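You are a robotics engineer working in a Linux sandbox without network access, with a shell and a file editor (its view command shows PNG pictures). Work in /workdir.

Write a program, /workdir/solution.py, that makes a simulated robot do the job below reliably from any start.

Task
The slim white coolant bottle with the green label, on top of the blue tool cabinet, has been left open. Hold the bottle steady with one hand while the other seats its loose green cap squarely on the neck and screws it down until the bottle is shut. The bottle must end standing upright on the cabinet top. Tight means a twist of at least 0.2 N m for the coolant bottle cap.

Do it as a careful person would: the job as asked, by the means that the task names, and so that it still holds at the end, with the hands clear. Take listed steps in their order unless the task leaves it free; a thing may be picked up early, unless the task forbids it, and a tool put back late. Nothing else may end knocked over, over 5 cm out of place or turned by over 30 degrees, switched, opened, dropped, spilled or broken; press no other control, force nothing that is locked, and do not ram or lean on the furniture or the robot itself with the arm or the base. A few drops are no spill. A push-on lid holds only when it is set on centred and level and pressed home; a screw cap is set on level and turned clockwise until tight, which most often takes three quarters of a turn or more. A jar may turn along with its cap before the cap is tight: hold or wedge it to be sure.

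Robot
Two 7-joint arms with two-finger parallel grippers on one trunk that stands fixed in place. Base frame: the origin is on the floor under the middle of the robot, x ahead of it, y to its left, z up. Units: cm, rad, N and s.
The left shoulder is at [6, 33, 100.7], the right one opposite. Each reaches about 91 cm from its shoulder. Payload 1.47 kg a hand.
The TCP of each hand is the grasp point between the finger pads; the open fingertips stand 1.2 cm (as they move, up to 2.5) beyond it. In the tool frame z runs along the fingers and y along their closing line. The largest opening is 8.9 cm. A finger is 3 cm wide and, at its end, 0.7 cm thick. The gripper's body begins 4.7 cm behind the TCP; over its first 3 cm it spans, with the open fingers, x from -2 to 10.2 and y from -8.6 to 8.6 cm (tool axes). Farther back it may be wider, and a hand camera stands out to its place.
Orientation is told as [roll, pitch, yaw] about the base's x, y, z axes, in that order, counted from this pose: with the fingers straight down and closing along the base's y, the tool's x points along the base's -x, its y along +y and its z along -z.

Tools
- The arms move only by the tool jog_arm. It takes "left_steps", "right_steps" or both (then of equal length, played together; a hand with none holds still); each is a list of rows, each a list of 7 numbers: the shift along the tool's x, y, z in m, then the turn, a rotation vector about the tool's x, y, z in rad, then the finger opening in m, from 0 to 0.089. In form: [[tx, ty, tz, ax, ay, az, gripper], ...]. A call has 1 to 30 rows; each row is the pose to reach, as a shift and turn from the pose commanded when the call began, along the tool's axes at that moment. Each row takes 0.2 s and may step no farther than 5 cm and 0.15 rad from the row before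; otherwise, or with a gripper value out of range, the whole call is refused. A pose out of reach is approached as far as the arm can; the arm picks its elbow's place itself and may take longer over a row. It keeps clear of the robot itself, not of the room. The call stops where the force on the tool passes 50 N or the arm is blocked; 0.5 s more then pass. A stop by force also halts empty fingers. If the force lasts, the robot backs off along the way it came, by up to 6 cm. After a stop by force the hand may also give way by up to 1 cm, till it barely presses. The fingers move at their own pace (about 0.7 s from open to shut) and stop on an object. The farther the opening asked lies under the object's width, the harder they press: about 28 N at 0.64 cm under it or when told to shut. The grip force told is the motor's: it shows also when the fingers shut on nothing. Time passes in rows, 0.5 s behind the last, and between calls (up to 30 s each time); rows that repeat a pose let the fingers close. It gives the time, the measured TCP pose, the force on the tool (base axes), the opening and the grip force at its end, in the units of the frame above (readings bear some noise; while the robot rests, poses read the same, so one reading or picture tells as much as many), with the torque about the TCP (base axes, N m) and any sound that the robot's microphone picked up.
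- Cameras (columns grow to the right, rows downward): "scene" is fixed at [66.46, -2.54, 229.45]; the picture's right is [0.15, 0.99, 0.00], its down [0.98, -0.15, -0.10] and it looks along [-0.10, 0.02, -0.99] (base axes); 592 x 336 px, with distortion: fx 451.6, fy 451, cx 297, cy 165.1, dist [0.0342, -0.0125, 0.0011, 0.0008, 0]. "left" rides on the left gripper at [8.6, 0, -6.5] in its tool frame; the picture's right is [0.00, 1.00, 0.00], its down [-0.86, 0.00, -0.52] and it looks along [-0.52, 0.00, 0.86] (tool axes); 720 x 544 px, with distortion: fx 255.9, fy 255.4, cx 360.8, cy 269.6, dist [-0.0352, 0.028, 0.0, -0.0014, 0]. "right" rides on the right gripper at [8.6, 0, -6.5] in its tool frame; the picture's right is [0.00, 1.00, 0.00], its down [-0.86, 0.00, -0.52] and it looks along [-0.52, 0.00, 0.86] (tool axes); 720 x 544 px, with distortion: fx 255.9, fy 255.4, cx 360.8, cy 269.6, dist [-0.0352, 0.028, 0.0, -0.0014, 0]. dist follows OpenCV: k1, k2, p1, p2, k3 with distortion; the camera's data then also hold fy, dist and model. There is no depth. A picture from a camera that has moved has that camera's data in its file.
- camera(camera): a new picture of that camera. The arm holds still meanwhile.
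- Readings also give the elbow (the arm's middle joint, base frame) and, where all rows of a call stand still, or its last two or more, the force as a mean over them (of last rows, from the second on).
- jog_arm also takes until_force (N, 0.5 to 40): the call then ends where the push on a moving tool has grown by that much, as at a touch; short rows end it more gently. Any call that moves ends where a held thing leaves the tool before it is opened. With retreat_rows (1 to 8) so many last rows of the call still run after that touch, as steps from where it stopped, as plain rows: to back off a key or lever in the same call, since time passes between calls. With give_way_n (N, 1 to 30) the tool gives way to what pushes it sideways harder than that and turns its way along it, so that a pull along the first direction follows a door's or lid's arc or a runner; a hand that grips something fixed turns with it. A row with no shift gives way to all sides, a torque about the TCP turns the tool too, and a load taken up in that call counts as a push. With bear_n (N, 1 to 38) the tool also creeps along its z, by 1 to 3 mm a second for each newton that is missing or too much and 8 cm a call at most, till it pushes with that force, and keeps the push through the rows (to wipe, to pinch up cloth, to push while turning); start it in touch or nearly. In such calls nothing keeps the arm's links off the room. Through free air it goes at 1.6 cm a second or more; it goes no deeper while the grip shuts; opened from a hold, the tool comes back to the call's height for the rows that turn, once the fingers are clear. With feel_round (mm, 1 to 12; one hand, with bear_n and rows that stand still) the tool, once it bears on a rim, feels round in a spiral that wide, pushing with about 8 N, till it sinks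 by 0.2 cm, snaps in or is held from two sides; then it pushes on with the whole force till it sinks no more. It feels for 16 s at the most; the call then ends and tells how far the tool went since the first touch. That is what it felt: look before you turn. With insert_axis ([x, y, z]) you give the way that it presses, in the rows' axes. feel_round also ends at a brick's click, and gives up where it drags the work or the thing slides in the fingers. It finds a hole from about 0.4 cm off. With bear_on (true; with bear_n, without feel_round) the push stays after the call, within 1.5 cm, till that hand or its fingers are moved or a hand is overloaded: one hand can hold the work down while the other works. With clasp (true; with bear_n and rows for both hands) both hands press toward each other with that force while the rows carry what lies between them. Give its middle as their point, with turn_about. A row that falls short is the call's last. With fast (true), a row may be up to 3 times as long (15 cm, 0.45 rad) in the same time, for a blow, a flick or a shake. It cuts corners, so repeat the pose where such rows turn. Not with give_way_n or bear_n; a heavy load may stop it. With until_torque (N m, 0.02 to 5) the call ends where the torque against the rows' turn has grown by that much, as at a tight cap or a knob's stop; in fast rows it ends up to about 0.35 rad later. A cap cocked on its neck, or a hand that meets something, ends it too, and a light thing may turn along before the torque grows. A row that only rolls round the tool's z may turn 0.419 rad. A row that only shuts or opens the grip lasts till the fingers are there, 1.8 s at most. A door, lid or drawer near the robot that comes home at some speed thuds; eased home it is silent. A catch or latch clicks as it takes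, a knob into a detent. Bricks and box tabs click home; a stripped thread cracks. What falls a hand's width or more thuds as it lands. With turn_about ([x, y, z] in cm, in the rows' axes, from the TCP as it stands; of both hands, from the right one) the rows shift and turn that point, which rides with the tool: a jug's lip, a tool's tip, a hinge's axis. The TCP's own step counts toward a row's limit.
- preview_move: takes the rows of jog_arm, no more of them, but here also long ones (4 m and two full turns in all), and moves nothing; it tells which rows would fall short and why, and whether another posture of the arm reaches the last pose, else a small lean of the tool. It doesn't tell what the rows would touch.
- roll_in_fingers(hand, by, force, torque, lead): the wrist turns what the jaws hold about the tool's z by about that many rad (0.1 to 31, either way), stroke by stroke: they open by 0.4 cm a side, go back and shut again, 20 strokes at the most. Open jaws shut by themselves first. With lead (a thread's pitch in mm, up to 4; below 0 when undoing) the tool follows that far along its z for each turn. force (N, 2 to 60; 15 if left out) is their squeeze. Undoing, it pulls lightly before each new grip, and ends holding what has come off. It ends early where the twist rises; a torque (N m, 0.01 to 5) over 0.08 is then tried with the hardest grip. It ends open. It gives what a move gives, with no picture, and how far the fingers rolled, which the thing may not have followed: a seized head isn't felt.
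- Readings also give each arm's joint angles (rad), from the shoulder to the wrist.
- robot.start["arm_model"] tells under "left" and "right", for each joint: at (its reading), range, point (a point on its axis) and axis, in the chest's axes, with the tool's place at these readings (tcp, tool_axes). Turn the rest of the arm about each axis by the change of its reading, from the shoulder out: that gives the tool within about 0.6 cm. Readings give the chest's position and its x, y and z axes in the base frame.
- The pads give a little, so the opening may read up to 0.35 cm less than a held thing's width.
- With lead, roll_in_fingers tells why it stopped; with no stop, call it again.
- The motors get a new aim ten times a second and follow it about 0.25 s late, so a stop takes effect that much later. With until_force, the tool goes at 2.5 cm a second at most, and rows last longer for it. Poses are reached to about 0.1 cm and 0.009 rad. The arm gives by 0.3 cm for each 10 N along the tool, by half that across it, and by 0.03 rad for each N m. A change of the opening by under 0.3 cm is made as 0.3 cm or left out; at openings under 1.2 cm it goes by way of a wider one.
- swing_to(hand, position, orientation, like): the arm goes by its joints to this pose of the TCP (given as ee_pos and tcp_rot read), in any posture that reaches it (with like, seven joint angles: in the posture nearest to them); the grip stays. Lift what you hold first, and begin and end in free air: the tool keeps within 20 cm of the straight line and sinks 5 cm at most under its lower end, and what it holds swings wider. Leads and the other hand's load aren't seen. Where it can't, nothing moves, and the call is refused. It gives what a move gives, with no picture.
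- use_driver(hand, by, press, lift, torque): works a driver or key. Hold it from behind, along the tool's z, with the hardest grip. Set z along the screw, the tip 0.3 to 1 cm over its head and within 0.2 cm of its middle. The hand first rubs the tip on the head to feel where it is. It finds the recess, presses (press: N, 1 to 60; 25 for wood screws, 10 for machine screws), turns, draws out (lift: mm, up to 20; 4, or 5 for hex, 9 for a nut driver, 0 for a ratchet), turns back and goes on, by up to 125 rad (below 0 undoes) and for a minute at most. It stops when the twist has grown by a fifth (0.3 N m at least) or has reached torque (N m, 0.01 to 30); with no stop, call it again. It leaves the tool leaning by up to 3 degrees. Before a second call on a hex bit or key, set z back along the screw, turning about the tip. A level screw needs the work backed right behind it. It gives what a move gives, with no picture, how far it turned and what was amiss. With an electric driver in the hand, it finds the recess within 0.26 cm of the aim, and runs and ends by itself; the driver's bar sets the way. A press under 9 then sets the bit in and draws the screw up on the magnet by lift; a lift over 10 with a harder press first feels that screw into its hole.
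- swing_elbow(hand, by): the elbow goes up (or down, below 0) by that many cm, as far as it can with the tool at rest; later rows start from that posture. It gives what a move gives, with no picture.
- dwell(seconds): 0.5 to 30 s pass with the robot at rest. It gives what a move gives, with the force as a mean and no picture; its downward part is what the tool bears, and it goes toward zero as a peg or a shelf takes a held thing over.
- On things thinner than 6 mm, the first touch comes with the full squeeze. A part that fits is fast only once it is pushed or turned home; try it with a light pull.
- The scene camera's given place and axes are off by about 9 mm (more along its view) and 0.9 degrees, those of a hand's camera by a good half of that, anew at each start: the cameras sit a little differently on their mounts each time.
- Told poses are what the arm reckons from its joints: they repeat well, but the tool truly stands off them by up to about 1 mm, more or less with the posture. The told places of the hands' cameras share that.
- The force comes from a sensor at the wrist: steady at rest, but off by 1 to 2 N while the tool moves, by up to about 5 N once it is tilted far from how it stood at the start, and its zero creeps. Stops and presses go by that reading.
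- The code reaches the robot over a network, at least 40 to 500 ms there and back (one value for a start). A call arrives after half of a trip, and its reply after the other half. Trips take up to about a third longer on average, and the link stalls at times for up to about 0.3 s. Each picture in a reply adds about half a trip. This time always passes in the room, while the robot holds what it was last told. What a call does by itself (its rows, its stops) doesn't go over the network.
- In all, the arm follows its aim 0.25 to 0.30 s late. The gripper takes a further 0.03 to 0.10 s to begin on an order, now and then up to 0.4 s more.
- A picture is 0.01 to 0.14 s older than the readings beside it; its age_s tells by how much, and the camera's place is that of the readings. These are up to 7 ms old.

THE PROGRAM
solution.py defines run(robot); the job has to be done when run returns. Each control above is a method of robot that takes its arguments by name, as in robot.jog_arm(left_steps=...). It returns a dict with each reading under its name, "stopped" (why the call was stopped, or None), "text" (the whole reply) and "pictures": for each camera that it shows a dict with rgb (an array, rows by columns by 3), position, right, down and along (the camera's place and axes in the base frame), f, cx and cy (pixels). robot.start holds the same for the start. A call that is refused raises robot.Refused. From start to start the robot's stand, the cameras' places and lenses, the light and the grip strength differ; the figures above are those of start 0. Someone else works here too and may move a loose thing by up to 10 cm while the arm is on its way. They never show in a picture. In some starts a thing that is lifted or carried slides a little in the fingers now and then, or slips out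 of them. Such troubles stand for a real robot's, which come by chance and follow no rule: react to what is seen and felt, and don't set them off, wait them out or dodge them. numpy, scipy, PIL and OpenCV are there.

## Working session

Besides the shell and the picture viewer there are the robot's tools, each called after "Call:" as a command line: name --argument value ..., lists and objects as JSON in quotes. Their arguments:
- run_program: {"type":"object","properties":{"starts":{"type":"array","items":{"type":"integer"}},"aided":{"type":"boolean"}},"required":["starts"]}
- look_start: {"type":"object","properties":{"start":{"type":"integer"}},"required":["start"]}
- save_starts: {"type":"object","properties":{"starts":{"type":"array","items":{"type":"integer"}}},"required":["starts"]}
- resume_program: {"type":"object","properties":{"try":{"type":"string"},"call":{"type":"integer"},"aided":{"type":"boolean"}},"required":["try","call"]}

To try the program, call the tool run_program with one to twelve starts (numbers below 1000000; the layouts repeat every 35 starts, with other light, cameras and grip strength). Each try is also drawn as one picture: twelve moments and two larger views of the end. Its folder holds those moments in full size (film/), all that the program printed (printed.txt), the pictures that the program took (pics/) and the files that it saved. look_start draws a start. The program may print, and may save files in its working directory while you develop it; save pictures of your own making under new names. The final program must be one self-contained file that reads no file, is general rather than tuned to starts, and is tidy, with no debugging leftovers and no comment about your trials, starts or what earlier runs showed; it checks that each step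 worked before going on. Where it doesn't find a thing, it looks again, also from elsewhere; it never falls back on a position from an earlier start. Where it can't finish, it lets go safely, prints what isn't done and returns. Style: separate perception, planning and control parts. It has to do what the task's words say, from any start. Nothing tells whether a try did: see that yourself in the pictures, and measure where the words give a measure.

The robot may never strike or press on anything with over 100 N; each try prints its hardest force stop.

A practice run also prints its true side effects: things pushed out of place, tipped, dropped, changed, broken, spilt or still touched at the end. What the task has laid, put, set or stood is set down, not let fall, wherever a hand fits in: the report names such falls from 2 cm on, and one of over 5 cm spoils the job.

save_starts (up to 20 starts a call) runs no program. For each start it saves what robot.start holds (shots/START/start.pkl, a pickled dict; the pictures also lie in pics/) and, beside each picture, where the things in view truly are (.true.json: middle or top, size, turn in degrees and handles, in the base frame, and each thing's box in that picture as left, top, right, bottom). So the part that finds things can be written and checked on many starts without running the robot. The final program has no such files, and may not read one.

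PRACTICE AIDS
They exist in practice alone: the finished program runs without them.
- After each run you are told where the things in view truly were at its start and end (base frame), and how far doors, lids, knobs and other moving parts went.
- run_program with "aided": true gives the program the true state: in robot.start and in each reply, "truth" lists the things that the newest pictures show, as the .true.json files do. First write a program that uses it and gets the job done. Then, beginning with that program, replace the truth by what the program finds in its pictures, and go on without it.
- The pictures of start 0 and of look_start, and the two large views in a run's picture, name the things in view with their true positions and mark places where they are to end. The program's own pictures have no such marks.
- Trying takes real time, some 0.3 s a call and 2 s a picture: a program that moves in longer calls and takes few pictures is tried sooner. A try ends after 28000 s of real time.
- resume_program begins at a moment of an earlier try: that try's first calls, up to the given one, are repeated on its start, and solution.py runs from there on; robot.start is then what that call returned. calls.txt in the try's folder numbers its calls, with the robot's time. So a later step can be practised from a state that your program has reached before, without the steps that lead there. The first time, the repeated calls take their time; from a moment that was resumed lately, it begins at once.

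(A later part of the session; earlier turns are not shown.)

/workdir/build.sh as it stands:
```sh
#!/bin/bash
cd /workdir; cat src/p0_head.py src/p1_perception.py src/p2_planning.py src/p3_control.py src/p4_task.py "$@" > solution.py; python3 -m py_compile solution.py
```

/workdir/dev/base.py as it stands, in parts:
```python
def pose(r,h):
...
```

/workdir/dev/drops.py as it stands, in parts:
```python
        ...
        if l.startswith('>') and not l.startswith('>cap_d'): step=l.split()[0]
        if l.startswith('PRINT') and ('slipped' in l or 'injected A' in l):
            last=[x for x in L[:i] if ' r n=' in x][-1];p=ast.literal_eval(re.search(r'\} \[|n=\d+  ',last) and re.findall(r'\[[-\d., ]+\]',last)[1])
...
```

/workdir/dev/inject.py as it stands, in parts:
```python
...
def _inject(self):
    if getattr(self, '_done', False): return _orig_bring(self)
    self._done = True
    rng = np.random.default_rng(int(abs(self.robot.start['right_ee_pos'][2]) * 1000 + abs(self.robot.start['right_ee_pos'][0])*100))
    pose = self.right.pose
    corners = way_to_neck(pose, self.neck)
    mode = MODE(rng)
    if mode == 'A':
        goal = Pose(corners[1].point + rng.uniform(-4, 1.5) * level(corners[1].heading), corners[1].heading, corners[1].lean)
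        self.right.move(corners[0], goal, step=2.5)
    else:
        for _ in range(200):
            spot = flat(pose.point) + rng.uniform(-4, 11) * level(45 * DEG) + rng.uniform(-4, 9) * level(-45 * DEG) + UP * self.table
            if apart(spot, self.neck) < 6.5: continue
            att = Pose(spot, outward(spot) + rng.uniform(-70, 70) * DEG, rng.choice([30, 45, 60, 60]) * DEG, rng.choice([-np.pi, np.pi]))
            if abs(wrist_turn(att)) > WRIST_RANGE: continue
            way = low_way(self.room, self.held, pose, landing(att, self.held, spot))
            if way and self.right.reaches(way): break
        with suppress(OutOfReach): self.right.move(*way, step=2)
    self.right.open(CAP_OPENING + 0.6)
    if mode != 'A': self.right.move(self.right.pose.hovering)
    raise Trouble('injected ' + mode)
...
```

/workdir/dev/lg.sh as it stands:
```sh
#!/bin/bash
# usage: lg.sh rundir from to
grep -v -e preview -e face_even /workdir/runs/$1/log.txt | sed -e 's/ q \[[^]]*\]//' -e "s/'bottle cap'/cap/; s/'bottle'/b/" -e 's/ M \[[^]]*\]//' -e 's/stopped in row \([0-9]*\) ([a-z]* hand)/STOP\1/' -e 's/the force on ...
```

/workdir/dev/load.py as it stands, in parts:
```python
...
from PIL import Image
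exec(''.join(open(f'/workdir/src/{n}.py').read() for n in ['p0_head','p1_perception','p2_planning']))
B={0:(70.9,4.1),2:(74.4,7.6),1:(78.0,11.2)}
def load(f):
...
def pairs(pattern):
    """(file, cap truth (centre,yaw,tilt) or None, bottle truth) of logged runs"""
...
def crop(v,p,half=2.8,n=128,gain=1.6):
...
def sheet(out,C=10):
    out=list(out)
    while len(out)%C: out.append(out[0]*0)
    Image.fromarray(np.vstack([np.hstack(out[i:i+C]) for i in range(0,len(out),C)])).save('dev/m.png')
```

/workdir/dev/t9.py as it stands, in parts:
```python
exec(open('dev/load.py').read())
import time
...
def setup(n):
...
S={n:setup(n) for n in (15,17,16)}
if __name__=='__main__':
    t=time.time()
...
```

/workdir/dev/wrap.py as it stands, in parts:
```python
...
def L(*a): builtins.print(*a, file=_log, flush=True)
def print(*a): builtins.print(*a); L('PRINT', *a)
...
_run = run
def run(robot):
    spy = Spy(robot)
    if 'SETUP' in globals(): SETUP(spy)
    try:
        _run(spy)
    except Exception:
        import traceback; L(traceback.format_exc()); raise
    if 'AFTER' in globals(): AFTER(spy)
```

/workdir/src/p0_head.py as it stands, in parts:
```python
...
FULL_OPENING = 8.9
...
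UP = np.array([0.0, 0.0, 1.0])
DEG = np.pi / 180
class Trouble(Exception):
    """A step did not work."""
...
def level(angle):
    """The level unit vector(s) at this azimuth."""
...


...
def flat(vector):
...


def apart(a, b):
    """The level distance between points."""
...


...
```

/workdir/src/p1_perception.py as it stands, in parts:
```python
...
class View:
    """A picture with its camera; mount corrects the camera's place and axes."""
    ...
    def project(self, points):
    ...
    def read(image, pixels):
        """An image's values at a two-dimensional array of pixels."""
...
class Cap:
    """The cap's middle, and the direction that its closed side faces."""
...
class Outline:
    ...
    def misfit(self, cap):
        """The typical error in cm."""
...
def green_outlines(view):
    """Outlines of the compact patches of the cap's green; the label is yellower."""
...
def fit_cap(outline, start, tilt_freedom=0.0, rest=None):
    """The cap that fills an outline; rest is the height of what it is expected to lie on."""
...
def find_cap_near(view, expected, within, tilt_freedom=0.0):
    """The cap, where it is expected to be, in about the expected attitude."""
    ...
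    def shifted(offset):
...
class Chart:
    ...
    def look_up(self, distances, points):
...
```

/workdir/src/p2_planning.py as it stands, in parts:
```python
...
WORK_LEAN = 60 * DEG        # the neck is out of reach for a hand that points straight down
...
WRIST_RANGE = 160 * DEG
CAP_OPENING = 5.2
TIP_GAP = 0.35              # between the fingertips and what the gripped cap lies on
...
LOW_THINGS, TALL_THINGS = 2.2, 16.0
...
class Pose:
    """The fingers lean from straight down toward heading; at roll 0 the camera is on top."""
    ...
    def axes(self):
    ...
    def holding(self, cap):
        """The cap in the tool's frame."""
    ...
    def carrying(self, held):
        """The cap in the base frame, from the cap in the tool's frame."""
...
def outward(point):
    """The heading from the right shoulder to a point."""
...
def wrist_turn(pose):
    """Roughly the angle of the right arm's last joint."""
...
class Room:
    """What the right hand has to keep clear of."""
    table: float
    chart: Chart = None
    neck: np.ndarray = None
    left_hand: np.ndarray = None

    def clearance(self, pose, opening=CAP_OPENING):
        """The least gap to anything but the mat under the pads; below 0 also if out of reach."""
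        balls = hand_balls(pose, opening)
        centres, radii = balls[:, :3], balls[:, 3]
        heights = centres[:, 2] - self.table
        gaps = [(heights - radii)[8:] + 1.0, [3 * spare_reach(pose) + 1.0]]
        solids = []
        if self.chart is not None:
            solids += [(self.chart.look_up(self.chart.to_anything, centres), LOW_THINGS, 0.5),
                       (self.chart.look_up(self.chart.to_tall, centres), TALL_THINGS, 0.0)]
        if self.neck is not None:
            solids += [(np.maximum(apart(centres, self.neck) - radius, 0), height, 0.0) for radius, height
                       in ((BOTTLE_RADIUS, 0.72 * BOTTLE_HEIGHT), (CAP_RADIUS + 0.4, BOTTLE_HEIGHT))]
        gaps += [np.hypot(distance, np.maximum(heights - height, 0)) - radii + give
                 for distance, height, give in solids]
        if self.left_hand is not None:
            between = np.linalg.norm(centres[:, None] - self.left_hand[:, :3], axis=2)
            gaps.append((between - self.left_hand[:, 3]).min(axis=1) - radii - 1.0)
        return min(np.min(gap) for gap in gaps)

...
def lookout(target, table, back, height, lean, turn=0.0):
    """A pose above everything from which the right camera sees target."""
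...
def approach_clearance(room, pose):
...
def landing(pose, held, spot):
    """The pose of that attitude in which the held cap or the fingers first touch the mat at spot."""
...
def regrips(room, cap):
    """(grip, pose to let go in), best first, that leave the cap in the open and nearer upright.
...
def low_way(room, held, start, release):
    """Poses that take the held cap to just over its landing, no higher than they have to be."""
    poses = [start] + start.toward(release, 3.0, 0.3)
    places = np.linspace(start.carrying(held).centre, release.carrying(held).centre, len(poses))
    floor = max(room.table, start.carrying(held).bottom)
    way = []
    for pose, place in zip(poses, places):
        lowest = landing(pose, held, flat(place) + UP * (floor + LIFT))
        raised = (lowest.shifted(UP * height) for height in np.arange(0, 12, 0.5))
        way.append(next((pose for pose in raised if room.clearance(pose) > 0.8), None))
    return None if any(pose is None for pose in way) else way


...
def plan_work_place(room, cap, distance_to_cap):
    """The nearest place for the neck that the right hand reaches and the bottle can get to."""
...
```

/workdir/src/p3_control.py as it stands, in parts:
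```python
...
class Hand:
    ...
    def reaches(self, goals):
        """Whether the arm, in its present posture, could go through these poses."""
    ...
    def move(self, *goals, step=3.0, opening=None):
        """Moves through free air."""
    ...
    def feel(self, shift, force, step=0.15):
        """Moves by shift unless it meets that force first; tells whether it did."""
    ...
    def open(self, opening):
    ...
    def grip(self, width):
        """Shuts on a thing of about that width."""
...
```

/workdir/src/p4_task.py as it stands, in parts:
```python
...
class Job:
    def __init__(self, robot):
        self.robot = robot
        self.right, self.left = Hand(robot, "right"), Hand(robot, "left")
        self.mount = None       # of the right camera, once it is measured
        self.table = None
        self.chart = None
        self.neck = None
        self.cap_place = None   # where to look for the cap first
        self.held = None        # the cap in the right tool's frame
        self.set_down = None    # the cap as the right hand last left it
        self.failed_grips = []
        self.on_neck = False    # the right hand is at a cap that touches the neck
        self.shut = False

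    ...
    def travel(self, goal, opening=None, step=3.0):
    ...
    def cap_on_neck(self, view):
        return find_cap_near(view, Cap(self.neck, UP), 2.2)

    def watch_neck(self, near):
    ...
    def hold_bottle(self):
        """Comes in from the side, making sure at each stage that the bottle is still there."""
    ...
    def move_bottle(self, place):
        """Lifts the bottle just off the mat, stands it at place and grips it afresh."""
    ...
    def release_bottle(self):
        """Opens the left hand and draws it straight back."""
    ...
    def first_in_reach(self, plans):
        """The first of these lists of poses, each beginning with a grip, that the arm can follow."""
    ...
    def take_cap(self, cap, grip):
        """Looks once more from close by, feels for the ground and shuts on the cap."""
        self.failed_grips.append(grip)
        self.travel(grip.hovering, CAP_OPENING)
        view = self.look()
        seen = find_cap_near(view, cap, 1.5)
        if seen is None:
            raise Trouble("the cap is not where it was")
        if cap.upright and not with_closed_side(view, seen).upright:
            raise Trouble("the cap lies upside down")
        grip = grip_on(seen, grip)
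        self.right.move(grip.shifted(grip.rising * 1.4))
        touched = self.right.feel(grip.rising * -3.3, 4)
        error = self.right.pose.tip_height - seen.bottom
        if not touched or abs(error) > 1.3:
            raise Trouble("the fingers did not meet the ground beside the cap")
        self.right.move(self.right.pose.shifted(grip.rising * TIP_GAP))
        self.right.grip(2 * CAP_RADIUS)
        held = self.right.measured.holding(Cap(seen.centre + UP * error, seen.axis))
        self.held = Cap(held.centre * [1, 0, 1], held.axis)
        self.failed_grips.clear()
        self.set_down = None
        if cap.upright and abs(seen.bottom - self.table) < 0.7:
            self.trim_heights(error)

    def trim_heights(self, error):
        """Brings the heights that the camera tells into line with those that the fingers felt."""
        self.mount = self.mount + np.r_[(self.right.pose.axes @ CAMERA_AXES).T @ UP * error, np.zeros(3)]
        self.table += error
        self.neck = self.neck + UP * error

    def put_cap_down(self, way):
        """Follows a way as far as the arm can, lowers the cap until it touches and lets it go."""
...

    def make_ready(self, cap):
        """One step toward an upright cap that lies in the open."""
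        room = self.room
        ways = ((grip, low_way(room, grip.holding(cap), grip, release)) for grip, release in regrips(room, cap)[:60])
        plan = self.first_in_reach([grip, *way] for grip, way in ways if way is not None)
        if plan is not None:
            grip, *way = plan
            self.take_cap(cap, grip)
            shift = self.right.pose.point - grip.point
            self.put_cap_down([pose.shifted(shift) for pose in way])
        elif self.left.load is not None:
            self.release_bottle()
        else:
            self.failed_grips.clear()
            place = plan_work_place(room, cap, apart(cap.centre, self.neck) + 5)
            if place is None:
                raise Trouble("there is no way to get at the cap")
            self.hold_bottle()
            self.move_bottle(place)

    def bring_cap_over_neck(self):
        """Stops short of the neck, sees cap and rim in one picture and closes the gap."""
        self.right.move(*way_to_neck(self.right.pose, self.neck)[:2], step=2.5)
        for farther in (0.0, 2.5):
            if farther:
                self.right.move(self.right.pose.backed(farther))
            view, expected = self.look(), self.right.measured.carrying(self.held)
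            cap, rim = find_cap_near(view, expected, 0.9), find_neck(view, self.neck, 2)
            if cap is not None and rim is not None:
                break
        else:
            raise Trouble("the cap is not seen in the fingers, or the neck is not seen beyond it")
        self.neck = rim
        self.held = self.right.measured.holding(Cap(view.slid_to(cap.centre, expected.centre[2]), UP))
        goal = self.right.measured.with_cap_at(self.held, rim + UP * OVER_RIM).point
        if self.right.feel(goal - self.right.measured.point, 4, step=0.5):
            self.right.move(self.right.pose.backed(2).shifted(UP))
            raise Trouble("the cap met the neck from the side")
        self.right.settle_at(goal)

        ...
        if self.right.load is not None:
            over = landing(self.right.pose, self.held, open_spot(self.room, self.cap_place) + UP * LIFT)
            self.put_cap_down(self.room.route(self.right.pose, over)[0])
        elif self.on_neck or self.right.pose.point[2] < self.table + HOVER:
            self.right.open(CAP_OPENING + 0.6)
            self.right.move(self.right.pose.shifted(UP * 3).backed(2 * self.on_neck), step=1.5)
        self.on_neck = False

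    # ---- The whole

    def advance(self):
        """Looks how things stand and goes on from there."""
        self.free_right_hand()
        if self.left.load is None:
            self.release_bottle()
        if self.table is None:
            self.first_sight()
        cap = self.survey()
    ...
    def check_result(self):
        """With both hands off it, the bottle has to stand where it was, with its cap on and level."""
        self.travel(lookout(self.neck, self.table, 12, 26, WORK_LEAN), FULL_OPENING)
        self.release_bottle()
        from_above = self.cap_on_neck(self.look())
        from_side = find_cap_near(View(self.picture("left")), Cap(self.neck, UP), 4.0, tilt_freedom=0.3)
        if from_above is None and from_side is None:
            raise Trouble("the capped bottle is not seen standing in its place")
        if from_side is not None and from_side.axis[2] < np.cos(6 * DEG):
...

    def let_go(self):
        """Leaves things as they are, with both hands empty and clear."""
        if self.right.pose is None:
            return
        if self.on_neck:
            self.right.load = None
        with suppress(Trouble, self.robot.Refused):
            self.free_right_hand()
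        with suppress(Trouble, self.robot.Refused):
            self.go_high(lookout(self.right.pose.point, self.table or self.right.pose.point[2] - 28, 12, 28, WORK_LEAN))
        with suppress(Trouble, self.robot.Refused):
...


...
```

```bash
cd /workdir && cat > dev/ed.py <<'EOF'
def sub(p, a, b):
    s=open(p).read(); assert s.count(a)==1,(p,a,s.count(a)); open(p,'w').write(s.replace(a,b))
def between(p, a, b, new):
    s=open(p).read(); i=s.index(a); j=s.index(b,i); open(p,'w').write(s[:i]+new+s[j:])
P0,P1,P2,P3,P4=['/workdir/src/'+n+'.py' for n in ('p0_head','p1_perception','p2_planning','p3_control','p4_task')]
EOF
python3 - <<'EOF'
exec(open('dev/ed.py').read())
sub(P2,'''    left_hand: np.ndarray = None
''','''    left_hand: np.ndarray = None
    low_things: float = LOW_THINGS
''')
sub(P2,'self.chart.to_anything, centres), LOW_THINGS, 0.5)','self.chart.to_anything, centres), self.low_things, 0.5)')
sub(P2,'''    way = []
    for pose, place''','''    enough = min(0.8, approach_clearance(room, start), approach_clearance(room, release))
    way = []
    for pose, place''')
sub(P2,'if room.clearance(pose) > 0.8), None))','if room.clearance(pose) >= enough), None))')
EOF
cat > dev/t10.py <<'EOF'
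exec(open('dev/t9.py').read().split("def one")[0])
def one(a):
    n,u,w,k=a
    room,cap0=S[n];p=cap0.centre+u*level(45*DEG)+w*level(-45*DEG)
    if apart(p,room.neck)<5.5: return 'x'
    if room.chart.look_up(room.chart.to_anything,p)<1.0: return '.'
    ax=UP if k==-2 else -UP if k==-1 else level(k*45*DEG)
    c=Cap(p+UP*(0 if k<0 else 1.1),ax)
    for tag,r in (('f',room),('b',replace(room,low_things=0.))):
        for g,rel in regrips(r,c)[:60]:
            if low_way(r,g.holding(c),g,rel) is not None: return tag
    return 'M' if plan_work_place(room,c,apart(c.centre,room.neck)+5) is not None else '!'
S={n:setup(n) for n in (15,16)}
if __name__=='__main__':
    US=[-11,-10,-8,0,6,9,11,13,15,18];WS=[-8,-7,-5,-3,0,3,5,7,10,12];KS=[-2,-1,0,2]
    with Pool() as P:
        for n in S:
            R=iter(P.map(one,[(n,u,w,k) for w in WS for u in US for k in KS],4))
            print('    '+' '.join('%4d'%u for u in US))
            for w in WS: print('%3d'%w,' '.join(''.join(next(R) for k in KS) for u in US))
    ch=S[16][0].chart
    Image.fromarray((np.dstack([ch.to_tall==0,ch.to_anything>0,ch.to_anything*0])*200).astype(np.uint8)).resize((483,483),0).save('dev/m.png')
EOF
python3 dev/t10.py
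```

```text
     -11  -10   -8    0    6    9   11   13   15   18
 -8 .... bbbf bbff ffff bbfb bbfb bbfb .... .... ....
 -7 .... bbbf ffff ffff ffff fffb bbfb bbfb bbbb MMMM
 -5 .... bbff ffff ffff ffff ffff fffM ffMM xxxx MMMM
 -3 .... bbff ffff ffff ffff fff! xxxx xxxx xxxx xxxx
  0 .... bbff ffff ffff ffff ff!! xxxx xxxx xxxx xxxx
  3 .... bbff ffff ffff ffff ff!f xxxx xxxx xxxx xxxx
  5 .... ffff ffff ffff ffff ffff ff!f xxxx xxxx MMMM
  7 .... ffff ffff ffff ffff ffff ffMf ffMf MMMM MMMM
 10 .... bbfb ffff ffff ffff ffbf bbbf ffbf ffff ffMM
 12 .... bbfb ffff .... .... .... .... ffbf ffbM ffMM
     -11  -10   -8    0    6    9   11   13   15   18
 -8 .... bbbf bbbf bbfb bbfb bbfb bbfb bbbM .... ....
 -7 .... bbbf bbff fffb fffb bbfb bbfM bbbM MMMM MMMM
 -5 .... bbff ffff ffff ffff ffff fffM ffMM xxxx MMMM
 -3 .... bbff ffff ffff ffff fff! xxxx xxxx xxxx xxxx
  0 .... ffff ffff ffff ffff ff!! xxxx xxxx xxxx xxxx
  3 .... fffb ffff ffff ffff ff!f xxxx xxxx xxxx xxxx
  5 .... bbfb ffff ffff ffff fff! ff!! xxxx xxxx ....
  7 .... bbfb ffff ffff ffff fffM ffMM MMMM MMMM MMMM
 10 .... .... ffff ffff fff! bbbM bbbM bbMM ffMM MMMM
 12 .... .... bbfb .... .... .... .... bbMM ffMM MMMM
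```

```bash
cd /workdir && python3 - <<'EOF'
exec(open('dev/ed.py').read())
between(P4,'    def make_ready(','    def bring_cap_over_neck(','''    def plan_regrip(self, room, cap):
        ways = ((grip, low_way(room, grip.holding(cap), grip, release)) for grip, release in regrips(room, cap)[:60])
        return self.first_in_reach([grip, *way] for grip, way in ways if way is not None)

    def make_ready(self, cap):
        """One step toward an upright cap that lies in the open."""
        plan = self.plan_regrip(self.room, cap)
        if plan is None and self.left.load is not None:
            self.release_bottle()
            return
        plan = plan or self.plan_regrip(replace(self.room, low_things=0.0), cap)
        if plan is None:
            self.clear_way_to(cap)
            return
        grip, *way = plan
        self.take_cap(cap, grip)
        shift = self.right.pose.point - grip.point
        self.put_cap_down([pose.shifted(shift) for pose in way])

    def clear_way_to(self, cap):
        """Moves the bottle away from a cap that lies too near it for any grip."""
        tried_in_vain, self.failed_grips = self.failed_grips, []
        distance = apart(cap.centre, self.neck)
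        place = plan_work_place(self.room, cap, distance + 4) if distance < 11 and not tried_in_vain else None
        if place is None:
            raise Trouble("there is no way to get at the cap")
        self.hold_bottle()
        self.move_bottle(place)

''')
sub(P4,'''        self.right.move(grip.shifted(grip.rising * 1.4))
        touched = self.right.feel(grip.rising * -3.3, 4)
        error = self.right.pose.tip_height - seen.bottom
        if not touched or abs(error) > 1.3:''','''        self.right.move(grip.shifted(grip.rising * self.height_doubt))
        touched = self.right.feel(grip.rising * -(2 * self.height_doubt + TIP_GAP + 0.2), 4)
        error = self.right.pose.tip_height - seen.bottom
        if not touched or abs(error) > self.height_doubt:''')
sub(P4,'''        self.table = None
''','''        self.table = None
        self.height_doubt = 2.0     # of what the right camera tells, until the fingers have felt the mat
''')
sub(P4,'''        self.neck = self.neck + UP * error
''','''        self.neck = self.neck + UP * error
        self.height_doubt = 1.0
''')
sub(P4,'''        return find_cap_near(view, Cap(self.neck, UP), 2.2)
''','''        level_cap = Cap(self.neck, UP)
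        return find_cap_near(view, level_cap, 2.2) or find_cap_near(view, level_cap, 2.6, tilt_freedom=0.3)
''')
between(P4,'    def let_go(','def run(','''    def let_go(self):
        """Leaves things as they are, with both hands empty and clear."""
        if self.on_neck:
            self.right.load = None
        for step in (self.free_right_hand, self.raise_right_hand, self.release_bottle):
            with suppress(Trouble, self.robot.Refused):
                step()


''')
sub(P4,'''    # ---- The whole
''','''    def raise_right_hand(self):
        """Takes the open right hand to where it looks down on the bottle, clear of everything."""
        if self.table is not None and self.right.pose is not None:
            place = self.cap_place if self.neck is None else self.neck
            self.travel(lookout(place, self.table, 12, 26, WORK_LEAN), FULL_OPENING)

    # ---- The whole
''')
sub(P4,'''        self.travel(lookout(self.neck, self.table, 12, 26, WORK_LEAN), FULL_OPENING)
        self.release_bottle()
        from_above''','''        self.raise_right_hand()
        self.release_bottle()
        from_above''')
EOF
cat > dev/inject2.py <<'EOF'


def _rng(job): return np.random.default_rng(int(abs(job.robot.start['right_ee_pos'][2]) * 1000 + abs(job.robot.start['right_ee_pos'][0])*100))
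_orig_bring, _orig_check, _orig_seat = Job.bring_cap_over_neck, Job.check_result, Job.seat_cap
def _mode(job):
    if not hasattr(job, '_mode'):
        try: k = int(open('/tmp/inject_counter').read())
        except Exception: k = int(_rng(job).integers(1000))
        import os, re
        m = re.search(r'start(\d+)', os.getcwd())
        job._mode = MODES[(int(m[1]) if m else k) % len(MODES)]
        L('mode', job._mode, os.getcwd())
    return job._mode
def _bring(self):
    mode = _mode(self)
    if getattr(self, '_done', False) or mode not in ('lip', 'lipdown', 'cloth', 'end', 'near'): return _orig_bring(self)
    rng = _rng(self); pose = self.right.pose; here = pose.carrying(self.held).centre
    room = replace(self.room, low_things=0.0)
    for _ in range(300):
        u, w = {'lip': (rng.uniform(-6, 2), -6.3), 'lipdown': (rng.uniform(-6, 2), -5.5), 'end': (-9.3, rng.uniform(-3, 6)), 'cloth': (rng.uniform(-1, 5), rng.uniform(11, 15)), 'near': (rng.uniform(8, 10), rng.uniform(1, 5))}[mode]
        spot = flat(here) + u * level(45 * DEG) + w * level(-45 * DEG) + UP * (self.table + (2.2 if mode == 'cloth' else 0.6))
        roll = rng.choice([-np.pi, np.pi]) if mode == 'lipdown' or (mode in ('cloth', 'end') and rng.random() < 0.5) else 0
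        att = Pose(spot, outward(spot) + rng.uniform(-70, 70) * DEG, 60 * DEG, roll)
        if abs(wrist_turn(att)) > WRIST_RANGE: continue
        rel = landing(att, self.held, spot)
        while self.room.clearance(rel) < 0.3 and rel.point[2] < self.table + 8: rel = rel.shifted(UP * .5)
        if self.room.clearance(rel) < 0.3: continue
        way = low_way(self.room, self.held, pose, rel)
        if way and self.right.reaches(way + [rel]): break
    with suppress(OutOfReach): self.right.move(*way, rel, step=2)
    self._done = True
    self.right.open(CAP_OPENING + 0.6)
    self.right.move(self.right.pose.hovering)
    raise Trouble('injected ' + mode)
def _check(self):
    _orig_check(self)
    if _mode(self) == 'askew' and not getattr(self, '_done', False):
        self._done = True
        raise Trouble('injected askew')
def _seat(self):
    mode = _mode(self)
    if getattr(self, '_done', False) or mode not in ('cock', 'offset'): return _orig_seat(self)
    self._done = True
    rng = _rng(self)
    if mode == 'offset':
        self.right.move(self.right.pose.shifted(0.55 * level(rng.uniform(0, 6.3))))
        self.right.open(CAP_OPENING); self.on_neck = True
        raise Trouble('injected offset drop')
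    c = self.right.pose.carrying(self.held).centre
    p = replace(self.right.pose, lean=self.right.pose.lean + 14 * DEG); p = p.shifted(c - p.carrying(self.held).centre + UP * 0.4)
    self.right.move(p); self.held = Cap(self.held.centre, p.axes.T @ UP)
    print('injected cock')
    return _orig_seat(self)
Job.bring_cap_over_neck, Job.check_result, Job.seat_cap = _bring, _check, _seat
MODES = ['askew', 'lip', 'lipdown', 'cloth', 'end', 'near', 'cock', 'offset']
EOF
./build.sh dev/wrap.py dev/inject2.py
```

```text
(no output)
```

Call:
run_program --starts '[32,33,34,35,36,37,38,39]' --aided true

```text
start 32: the program ran to its end; ended at 304 s after 198 calls; force stops 0; side effects: none; picture: runs/022_start32/film.png
truly, at the start (base frame, cm): coolant bottle middle [74.4, 7.6, 105.9], turned 135.0 degrees
truly, at the end (base frame, cm): coolant bottle middle [74.5, 7.2, 105.9], turned 128.0 degrees; coolant bottle cap middle [74.5, 7.2, 115.4], turned -96.0 degrees; measuring jug middle [83.4, 11.3, 103.2], turned -125.0 degrees; top tool cabinet drawer middle [81.5, 10.4, 86.3], slid to 0.0 (shut 0.0, open 37.5); folded cleaning cloth middle [80.3, -13.8, 97.0], turned 135.0 degrees; second tool cabinet drawer middle [81.5, 10.4, 75.5], slid to 0.0 (shut 0.0, open 37.5); lid middle [106.1, 11.3, 122.0], turned -155.0 degrees; mixing paddle middle [92.3, -18.7, 96.6], turned -135.0 degrees
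truly, parts that move: top tool cabinet drawer slides from 0 (shut) to 375 (open) mm: 0 at the start, 0 to 0 on the way, 0 at the end; second tool cabinet drawer slides from 0 (shut) to 375 (open) mm: 0 at the start, 0 to 0 on the way, 0 at the end; third tool cabinet drawer slides from 0 (shut) to 375 (open) mm: 0 at the start, 0 to 0 on the way, 0 at the end
Setback: the cap is not seen in the fingers, or the neck is not seen beyond it.
Setback: injected askew.
The bottle is shut: 0.74 turns, twist 0.38 N m.

start 33: the program ran to its end; ended at 142 s after 83 calls; force stops 0; side effects: none; picture: runs/022_start33/film.png
truly, at the start (base frame, cm): coolant bottle middle [74.4, 7.6, 105.9], turned 135.0 degrees
truly, at the end (base frame, cm): coolant bottle middle [74.4, 7.6, 105.9], turned 132.0 degrees; coolant bottle cap middle [74.4, 7.6, 115.4], turned 152.0 degrees; measuring jug middle [83.4, 11.3, 103.2], turned -125.0 degrees; top tool cabinet drawer middle [81.5, 10.4, 86.3], slid to 0.0 (shut 0.0, open 37.5); folded cleaning cloth middle [80.3, -13.8, 97.0], turned 135.0 degrees; second tool cabinet drawer middle [81.5, 10.4, 75.5], slid to 0.0 (shut 0.0, open 37.5); mixing paddle middle [92.3, -18.7, 96.6], turned -135.0 degrees; lid middle [106.1, 11.3, 122.0], turned -155.0 degrees
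truly, parts that move: top tool cabinet drawer slides from 0 (shut) to 375 (open) mm: 0 at the start, 0 to 0 on the way, 0 at the end; second tool cabinet drawer slides from 0 (shut) to 375 (open) mm: 0 at the start, 0 to 0 on the way, 0 at the end; third tool cabinet drawer slides from 0 (shut) to 375 (open) mm: 0 at the start, 0 to 0 on the way, 0 at the end
Setback: injected lip.
The bottle is shut: 0.75 turns, twist 0.35 N m.

start 34: the program ran to its end; ended at 423 s after 193 calls; force stops 0; side effects: none; picture: runs/022_start34/film.png
truly, at the start (base frame, cm): coolant bottle middle [74.4, 7.6, 105.9], turned 135.0 degrees
truly, at the end (base frame, cm): coolant bottle middle [73.6, 8.2, 105.9], turned 128.0 degrees; coolant bottle cap middle [73.6, 8.2, 115.3], turned -65.0 degrees; measuring jug middle [83.4, 11.3, 103.2], turned -125.0 degrees; top tool cabinet drawer middle [81.5, 10.4, 86.3], slid to 0.0 (shut 0.0, open 37.5); folded cleaning cloth middle [80.3, -13.8, 97.0], turned 135.0 degrees; second tool cabinet drawer middle [81.5, 10.4, 75.5], slid to 0.0 (shut 0.0, open 37.5); mixing paddle middle [92.3, -18.7, 96.6], turned -135.0 degrees; lid middle [106.1, 11.3, 122.0], turned -155.0 degrees
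truly, parts that move: top tool cabinet drawer slides from 0 (shut) to 375 (open) mm: 0 at the start, 0 to 0 on the way, 0 at the end; second tool cabinet drawer slides from 0 (shut) to 375 (open) mm: 0 at the start, 0 to 0 on the way, 0 at the end; third tool cabinet drawer slides from 0 (shut) to 375 (open) mm: 0 at the start, 0 to 0 on the way, 0 at the end
Setback: what the right hand held slipped out.
Setback: injected lipdown.
Setback: what the right hand held slipped out.
Setback: what the right hand held slipped out.
The bottle is shut: 0.86 turns, twist 0.52 N m.

start 35: the program ran to its end; ended at 153 s after 108 calls; force stops 0; side effects: none; picture: runs/022_start35/film.png
truly, at the start (base frame, cm): coolant bottle middle [70.9, 4.1, 105.9], turned 135.0 degrees; coolant bottle cap middle [60.1, -6.4, 96.8], turned 135.0 degrees
truly, at the end (base frame, cm): coolant bottle middle [70.6, 3.7, 105.9], turned 130.0 degrees; coolant bottle cap middle [70.6, 3.7, 115.4], turned -134.0 degrees; measuring jug middle [79.9, 7.8, 103.2], turned -125.0 degrees; top tool cabinet drawer middle [78.0, 6.9, 86.3], slid to 0.0 (shut 0.0, open 37.5); folded cleaning cloth middle [76.7, -17.3, 97.0], turned 135.0 degrees; second tool cabinet drawer middle [78.0, 6.9, 75.5], slid to 0.0 (shut 0.0, open 37.5); mixing paddle middle [88.7, -22.3, 96.6], turned -135.0 degrees; lid middle [102.5, 7.8, 122.0], turned -155.0 degrees
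truly, parts that move: top tool cabinet drawer slides from 0 (shut) to 375 (open) mm: 0 at the start, 0 to 0 on the way, 0 at the end; second tool cabinet drawer slides from 0 (shut) to 375 (open) mm: 0 at the start, 0 to 0 on the way, 0 at the end; third tool cabinet drawer slides from 0 (shut) to 375 (open) mm: 0 at the start, 0 to 0 on the way, 0 at the end
Setback: injected cloth.
Setback: the cap is not where it was.
The bottle is shut: 0.75 turns, twist 0.39 N m.

start 36: the program ran to its end; ended at 176 s after 108 calls; force stops 0; side effects: none; picture: runs/022_start36/film.png
truly, at the start (base frame, cm): coolant bottle middle [78.0, 11.2, 105.9], turned 135.0 degrees
truly, at the end (base frame, cm): coolant bottle middle [76.2, 10.0, 105.9], turned 132.0 degrees; coolant bottle cap middle [76.2, 10.0, 115.4], turned -135.0 degrees; measuring jug middle [87.0, 14.8, 103.2], turned -125.0 degrees; top tool cabinet drawer middle [85.0, 14.0, 86.3], slid to 0.0 (shut 0.0, open 37.5); folded cleaning cloth middle [83.8, -10.3, 97.0], turned 135.0 degrees; second tool cabinet drawer middle [85.0, 14.0, 75.5], slid to 0.0 (shut 0.0, open 37.5); mixing paddle middle [95.8, -15.2, 96.6], turned -135.0 degrees; lid middle [109.6, 14.8, 122.0], turned -155.0 degrees
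truly, parts that move: top tool cabinet drawer slides from 0 (shut) to 375 (open) mm: 0 at the start, 0 to 0 on the way, 0 at the end; second tool cabinet drawer slides from 0 (shut) to 375 (open) mm: 0 at the start, 0 to 0 on the way, 0 at the end; third tool cabinet drawer slides from 0 (shut) to 375 (open) mm: 0 at the start, 0 to 0 on the way, 0 at the end
Setback: injected end.
The bottle is shut: 0.75 turns, twist 0.34 N m.

start 37: the program ran to its end; ended at 180 s after 114 calls; force stops 0; side effects: none; picture: runs/022_start37/film.png
truly, at the start (base frame, cm): coolant bottle middle [74.4, 7.6, 105.9], turned 135.0 degrees; coolant bottle cap middle [63.6, -2.8, 96.8], turned 135.0 degrees
truly, at the end (base frame, cm): coolant bottle middle [74.7, 7.7, 105.9], turned 132.0 degrees; coolant bottle cap middle [74.7, 7.7, 115.4], turned -141.0 degrees; measuring jug middle [83.4, 11.3, 103.2], turned -125.0 degrees; top tool cabinet drawer middle [81.5, 10.4, 86.3], slid to 0.0 (shut 0.0, open 37.5); folded cleaning cloth middle [80.3, -13.8, 97.0], turned 135.0 degrees; second tool cabinet drawer middle [81.5, 10.4, 75.5], slid to 0.0 (shut 0.0, open 37.5); lid middle [106.1, 11.3, 122.0], turned -155.0 degrees; mixing paddle middle [92.3, -18.7, 96.6], turned -135.0 degrees
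truly, parts that move: top tool cabinet drawer slides from 0 (shut) to 375 (open) mm: 0 at the start, 0 to 0 on the way, 0 at the end; second tool cabinet drawer slides from 0 (shut) to 375 (open) mm: 0 at the start, 0 to 0 on the way, 0 at the end; third tool cabinet drawer slides from 0 (shut) to 375 (open) mm: 0 at the start, 0 to 0 on the way, 0 at the end
Setback: injected near.
The bottle is shut: 0.75 turns, twist 0.35 N m.

start 38: the program ran to its end; ended at 208 s after 132 calls; force stops 0; side effects: none; picture: runs/022_start38/film.png
truly, at the start (base frame, cm): coolant bottle middle [70.9, 4.1, 105.9], turned 135.0 degrees; coolant bottle cap middle [60.1, -6.4, 96.8], turned 135.0 degrees
truly, at the end (base frame, cm): coolant bottle middle [70.9, 3.9, 105.9], turned 127.0 degrees; coolant bottle cap middle [70.9, 3.9, 115.3], turned 161.0 degrees; measuring jug middle [79.9, 7.8, 103.2], turned -125.0 degrees; top tool cabinet drawer middle [78.0, 6.9, 86.3], slid to 0.0 (shut 0.0, open 37.5); folded cleaning cloth middle [76.7, -17.3, 97.0], turned 135.0 degrees; second tool cabinet drawer middle [78.0, 6.9, 75.5], slid to 0.0 (shut 0.0, open 37.5); mixing paddle middle [88.7, -22.3, 96.6], turned -135.0 degrees; lid middle [102.5, 7.8, 122.0], turned -155.0 degrees
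truly, parts that move: top tool cabinet drawer slides from 0 (shut) to 375 (open) mm: 0 at the start, 0 to 0 on the way, 0 at the end; second tool cabinet drawer slides from 0 (shut) to 375 (open) mm: 0 at the start, 0 to 0 on the way, 0 at the end; third tool cabinet drawer slides from 0 (shut) to 375 (open) mm: 0 at the start, 0 to 0 on the way, 0 at the end
Setback: the cap is not seen in the fingers, or the neck is not seen beyond it.
Setback: the cap is not seen in the fingers, or the neck is not seen beyond it.
injected cock
The bottle is shut: 0.93 turns, twist 0.62 N m.

start 39: the program ran to its end; ended at 229 s after 175 calls; force stops 0; side effects: coolant/cap tipped; picture: runs/022_start39/film.png
truly, at the start (base frame, cm): coolant bottle middle [78.0, 11.2, 105.9], turned 135.0 degrees
truly, at the end (base frame, cm): coolant bottle middle [66.3, 3.3, 105.9], turned 136.0 degrees; coolant bottle cap middle [74.0, 15.4, 96.8], turned -62.0 degrees; measuring jug middle [87.0, 14.8, 103.2], turned -125.0 degrees; folded cleaning cloth middle [83.8, -10.3, 97.0], turned 135.0 degrees; top tool cabinet drawer middle [85.0, 14.0, 86.3], slid to 0.0 (shut 0.0, open 37.5); second tool cabinet drawer middle [85.0, 14.0, 75.5], slid to 0.0 (shut 0.0, open 37.5)
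truly, parts that move: top tool cabinet drawer slides from 0 (shut) to 375 (open) mm: 0 at the start, 0 to 0 on the way, 0 at the end; second tool cabinet drawer slides from 0 (shut) to 375 (open) mm: 0 at the start, 0 to 0 on the way, 0 at the end; third tool cabinet drawer slides from 0 (shut) to 375 (open) mm: 0 at the start, 0 to 0 on the way, 0 at the end
Setback: injected offset drop.
Setback: the cap is not to be seen.
Setback: the cap is not to be seen.
Setback: there is no way to get at the cap.
Setback: there is no way to get at the cap.
Setback: there is no way to get at the cap.
Setback: there is no way to get at the cap.
Setback: there is no way to get at the cap.
Setback: there is no way to get at the cap.
Setback: there is no way to get at the cap.
Setback: there is no way to get at the cap.
Not done: the cap is not screwed down on the bottle.
```

```bash
cd /workdir && python3 dev/sum.py 022 | cut -c1-330; for n in 32 38; do grep -A9 '^>bring_cap' runs/022_start$n/log.txt | sed -e 's/ q \[[^]]*\]//' -e 's/ F \[.*gap/ gap/' -e "s/('bottle', [^)]*) //" | cut -c1-130 | head -10; done; dev/lg.sh 022_start39 1 900 | awk '/injected/{f=1} f' | grep -e 'pic' -e PRINT -e '^>' -e '= find_l' | cut -c1-120 | head -12
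```

```text
022_start32 ['304'] m0.02 t0.63 <the cap is not seen in the fingers, or the neck is not seen > t0.00 d0.92 <injected askew.> OFF t-0.02 d0.81 <0.74 turns, twist 0.38 N m.> -0.    0.01  1.  ]
022_start33 ['141'] m0.01 t0.11 <injected lip.> t-0.02 d0.91 <0.75 turns, twist 0.35 N m.> 0.   0.01 1.  ]) 0
022_start34 ['422'] m0.08 t-0.57 <SLIP.> t-0.01 <injected lipdown.> R:down  <SLIP.> R:down  R:down <SLIP.> R:down R:edge  t0.01 d0.08 FEEL d0.99 <0.86 turns, twist 0.52 N m.>  0.02 -0.    1.  ]
022_start35 ['153'] m0.05 t-0.67 <injected cloth.> R:up  R:up <the cap is not where it was.> d1.02 <0.75 turns, twist 0.39 N m.> -0.01  0.02  1.  ]
022_start36 ['176'] m0.07 MOVE t-0.10 <injected end.> R:up t-0.20 t0.17 d-0.06 FEEL d0.91 <0.75 turns, twist 0.34 N m.> -0.03  0.03  1.  ]
022_start37 ['180'] m0.06 t0.29 <injected near.> R:up  R:up t-0.04 t0.06 d0.04 FEEL d0.88 <0.75 turns, twist 0.35 N m.> -0.  0.  1.]) 0.0s
022_start38 ['207'] m0.04 t-0.81 <the cap is not seen in the fingers, or the neck is not seen > t-0.00 <the cap is not seen in the fingers, or the neck is not seen > t0.01 <injected cock> d0.69 <0.93 turns, twist 0.62 N m.>  0.01 -0.01  1.  ]
022_start39 ['229'] m0.04 MOVE t-0.51 <injected offset drop.> <the cap is not to be seen.> R:down  MOVE <the cap is not to be seen.> R:down MOVE R:down R:down  <there is no way to get at the cap.> R:down  <there is no way to get at the cap.> R:down  <there is no way to get at the cap.> R:down  <there is no way to get at the cap.
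>bring_cap_over_neck 
   #31 [41] r n=13  [70.5, 2.57, 119.39] gap 3.71   
   #32 pic right ('bottle cap', [70.9, 3.1, 117.3], 132.0, 5)
  = find_neck [ 74.33   7.58 115.82] 0.0s
   #33 [42] r n=1  [68.91, 0.58, 119.43] gap 3.71   
   #34 pic right ('bottle cap', [69.3, 1.1, 117.4], 132.0, 5)
  = find_neck [ 74.33   7.56 115.82] 0.0s
PRINT Setback: the cap is not seen in the fingers, or the neck is not seen beyond it.
  = open_spot [62.65 -4.75 96.02] 0.0s
>put_cap_down  (P([62.13 -5.43 99.82] h53 l60 r0))
>bring_cap_over_neck 
   #31 [48] r n=13  [66.66, -1.12, 119.31] gap 3.73   
   #32 pic right ('bottle cap', [67.2, -0.3, 117.3], 135.0, 0)
  = find_neck [ 70.66   3.72 115.88] 0.0s
   #33 [49] r n=1  [65.02, -3.11, 119.37] gap 3.73   
   #34 pic right ('bottle cap', [65.6, -2.3, 117.4], 135.0, 0)
  = find_neck [ 70.62   3.7  115.88] 0.0s
PRINT Setback: the cap is not seen in the fingers, or the neck is not seen beyond it.
  = open_spot [58.98 -8.44 96.08] 0.0s
>put_cap_down  (P([58.49 -9.07 99.84] h52 l60 r0))
PRINT Setback: injected offset drop.
>survey 
 #47 pic right (b, [76.1, 10.0, 105.9], 136.0, 0) (cap, [74.0, 15.4, 96.8], -62.0, 180)
 = find_lying_cap None
 #48 pic scene (b, [76.1, 10.0, 105.9], 136.0, 0) (cap, [74.0, 15.4, 96.8], -62.0, 180)
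 = find_lying_cap None
 #49 pic left (b, [76.1, 10.0, 105.9], 136.0, 0) (cap, [74.0, 15.4, 96.8], -62.0, 180)
 = find_lying_cap None
 #52 pic right (b, [76.1, 10.0, 105.9], 136.0, 0) (cap, [74.0, 15.4, 96.8], -62.0, 180)
 = find_lying_cap None
 #54 pic right (b, [76.1, 10.0, 105.9], 136.0, 0) (cap, [74.0, 15.4, 96.8], -62.0, 180)
 = find_lying_cap None
```

```bash
cd /workdir && cat > dev/t11.py <<'EOF'
exec(open('dev/load.py').read())
out=[]
for f,c,b in pairs(sys.argv[1]):
    if not c or 'right' not in f or c[0][2]<116.5: continue
    v=View(load(f));os_=[o for o in green_outlines(v) if np.linalg.norm(np.cross(o.sight,c[0]-v.origin))<2]
    cap=fit_cap(os_[0],Cap(os_[0].guess,UP)) if os_ else None
    mis=os_[0].misfit(cap) if os_ else 9
    t=crop(v,c[0],half=3.2,gain=1.0,n=160).copy()
    cv2.putText(t,f.split('/')[1][:3]+f.split('/')[1][9:]+' %.2f t%d'%(mis,c[2]),(2,10),0,.4,(255,0,0))
    if mis>0.03: print(f,round(mis,3),None if cap is None else cap.centre-c[0])
    out.append((mis,t))
out.sort(key=lambda x:-x[0]);print(len(out))
sheet([t for m,t in out[:16]],8)
EOF
python3 dev/t11.py '02[0-9]_*'
```

```text
runs/020_start12/pics/052_right.png 0.119 [-0.15  0.53 -1.17]
runs/020_start12/pics/054_right.png 0.079 [-0.13  0.43 -1.06]
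runs/020_start14/pics/040_right.png 0.041 [ 0.15  0.84 -0.04]
runs/022_start32/pics/038_right.png 9 None
runs/022_start32/pics/040_right.png 9 None
runs/022_start38/pics/040_right.png 9 None
runs/022_start38/pics/042_right.png 9 None
runs/022_start38/pics/062_right.png 9 None
runs/022_start38/pics/064_right.png 9 None
runs/022_start38/pics/083_right.png 0.039 [-0.77  0.68  0.57]
33
```

View /workdir/dev/m.png

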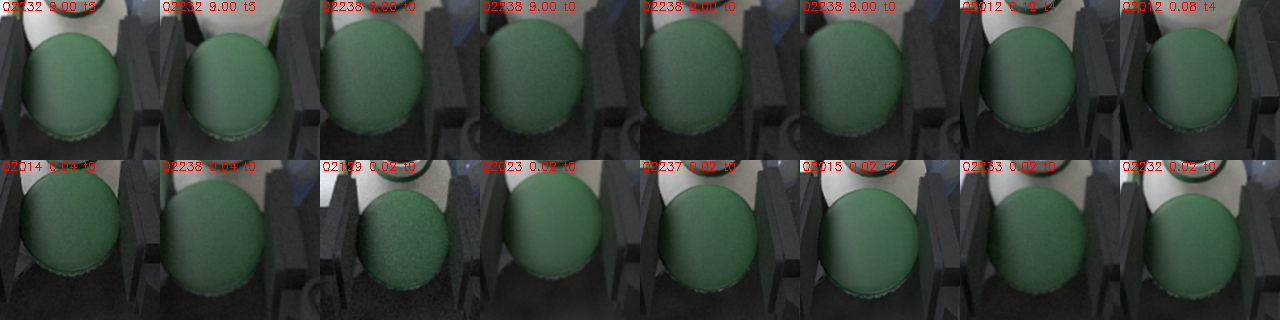

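```bash
cd /workdir && cat > dev/t12.py <<'EOF'
exec(open('dev/load.py').read())
out=[]
T={f:c for f,c,b in list(pairs('022_start3[28]'))+list(pairs('020_start12'))}
for f in ['runs/022_start32/pics/038_right.png','runs/022_start38/pics/040_right.png','runs/022_start38/pics/083_right.png','runs/020_start12/pics/052_right.png']:
    v=View(load(f));c=T[f][0]
    red, green, blue = cv2.split(cv2.GaussianBlur(v.rgb, (0, 0), 1.0))
    x,y=np.rint(v.project(c)).astype(int)
    print(f,[tuple(int(k[y,x+d]) for k in (red,green,blue)) for d in range(-70,50,12)])
    m=np.dstack([(green - np.maximum(red, blue) > 4 + 0.13 * green),(red - blue < 0.3 * (green - blue)),np.clip(v.green/40,0,1)])*255.
    out+=[np.clip(v.rgb,0,255).astype(np.uint8)[y-140:y+100,x-120:x+120],m.astype(np.uint8)[y-140:y+100,x-120:x+120]]
sheet(out,4)
EOF
python3 dev/t12.py
```

```text
runs/022_start32/pics/038_right.png [(69, 70, 72), (45, 48, 46), (20, 30, 21), (60, 76, 65), (89, 112, 97), (84, 112, 93), (77, 107, 85), (71, 104, 79), (53, 82, 60), (47, 55, 49)]
runs/022_start38/pics/040_right.png [(20, 24, 19), (26, 40, 27), (70, 86, 76), (74, 96, 80), (70, 94, 76), (64, 90, 70), (57, 84, 63), (41, 65, 46), (47, 50, 48), (52, 53, 53)]
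runs/022_start38/pics/083_right.png [(18, 22, 18), (25, 38, 26), (62, 78, 68), (67, 87, 72), (61, 83, 67), (56, 80, 62), (50, 76, 55), (36, 58, 40), (44, 47, 45), (47, 47, 48)]
runs/020_start12/pics/052_right.png [(65, 67, 70), (31, 35, 31), (8, 18, 9), (51, 65, 55), (71, 91, 78), (67, 91, 74), (59, 85, 66), (56, 85, 63), (34, 58, 40), (44, 48, 46)]
```

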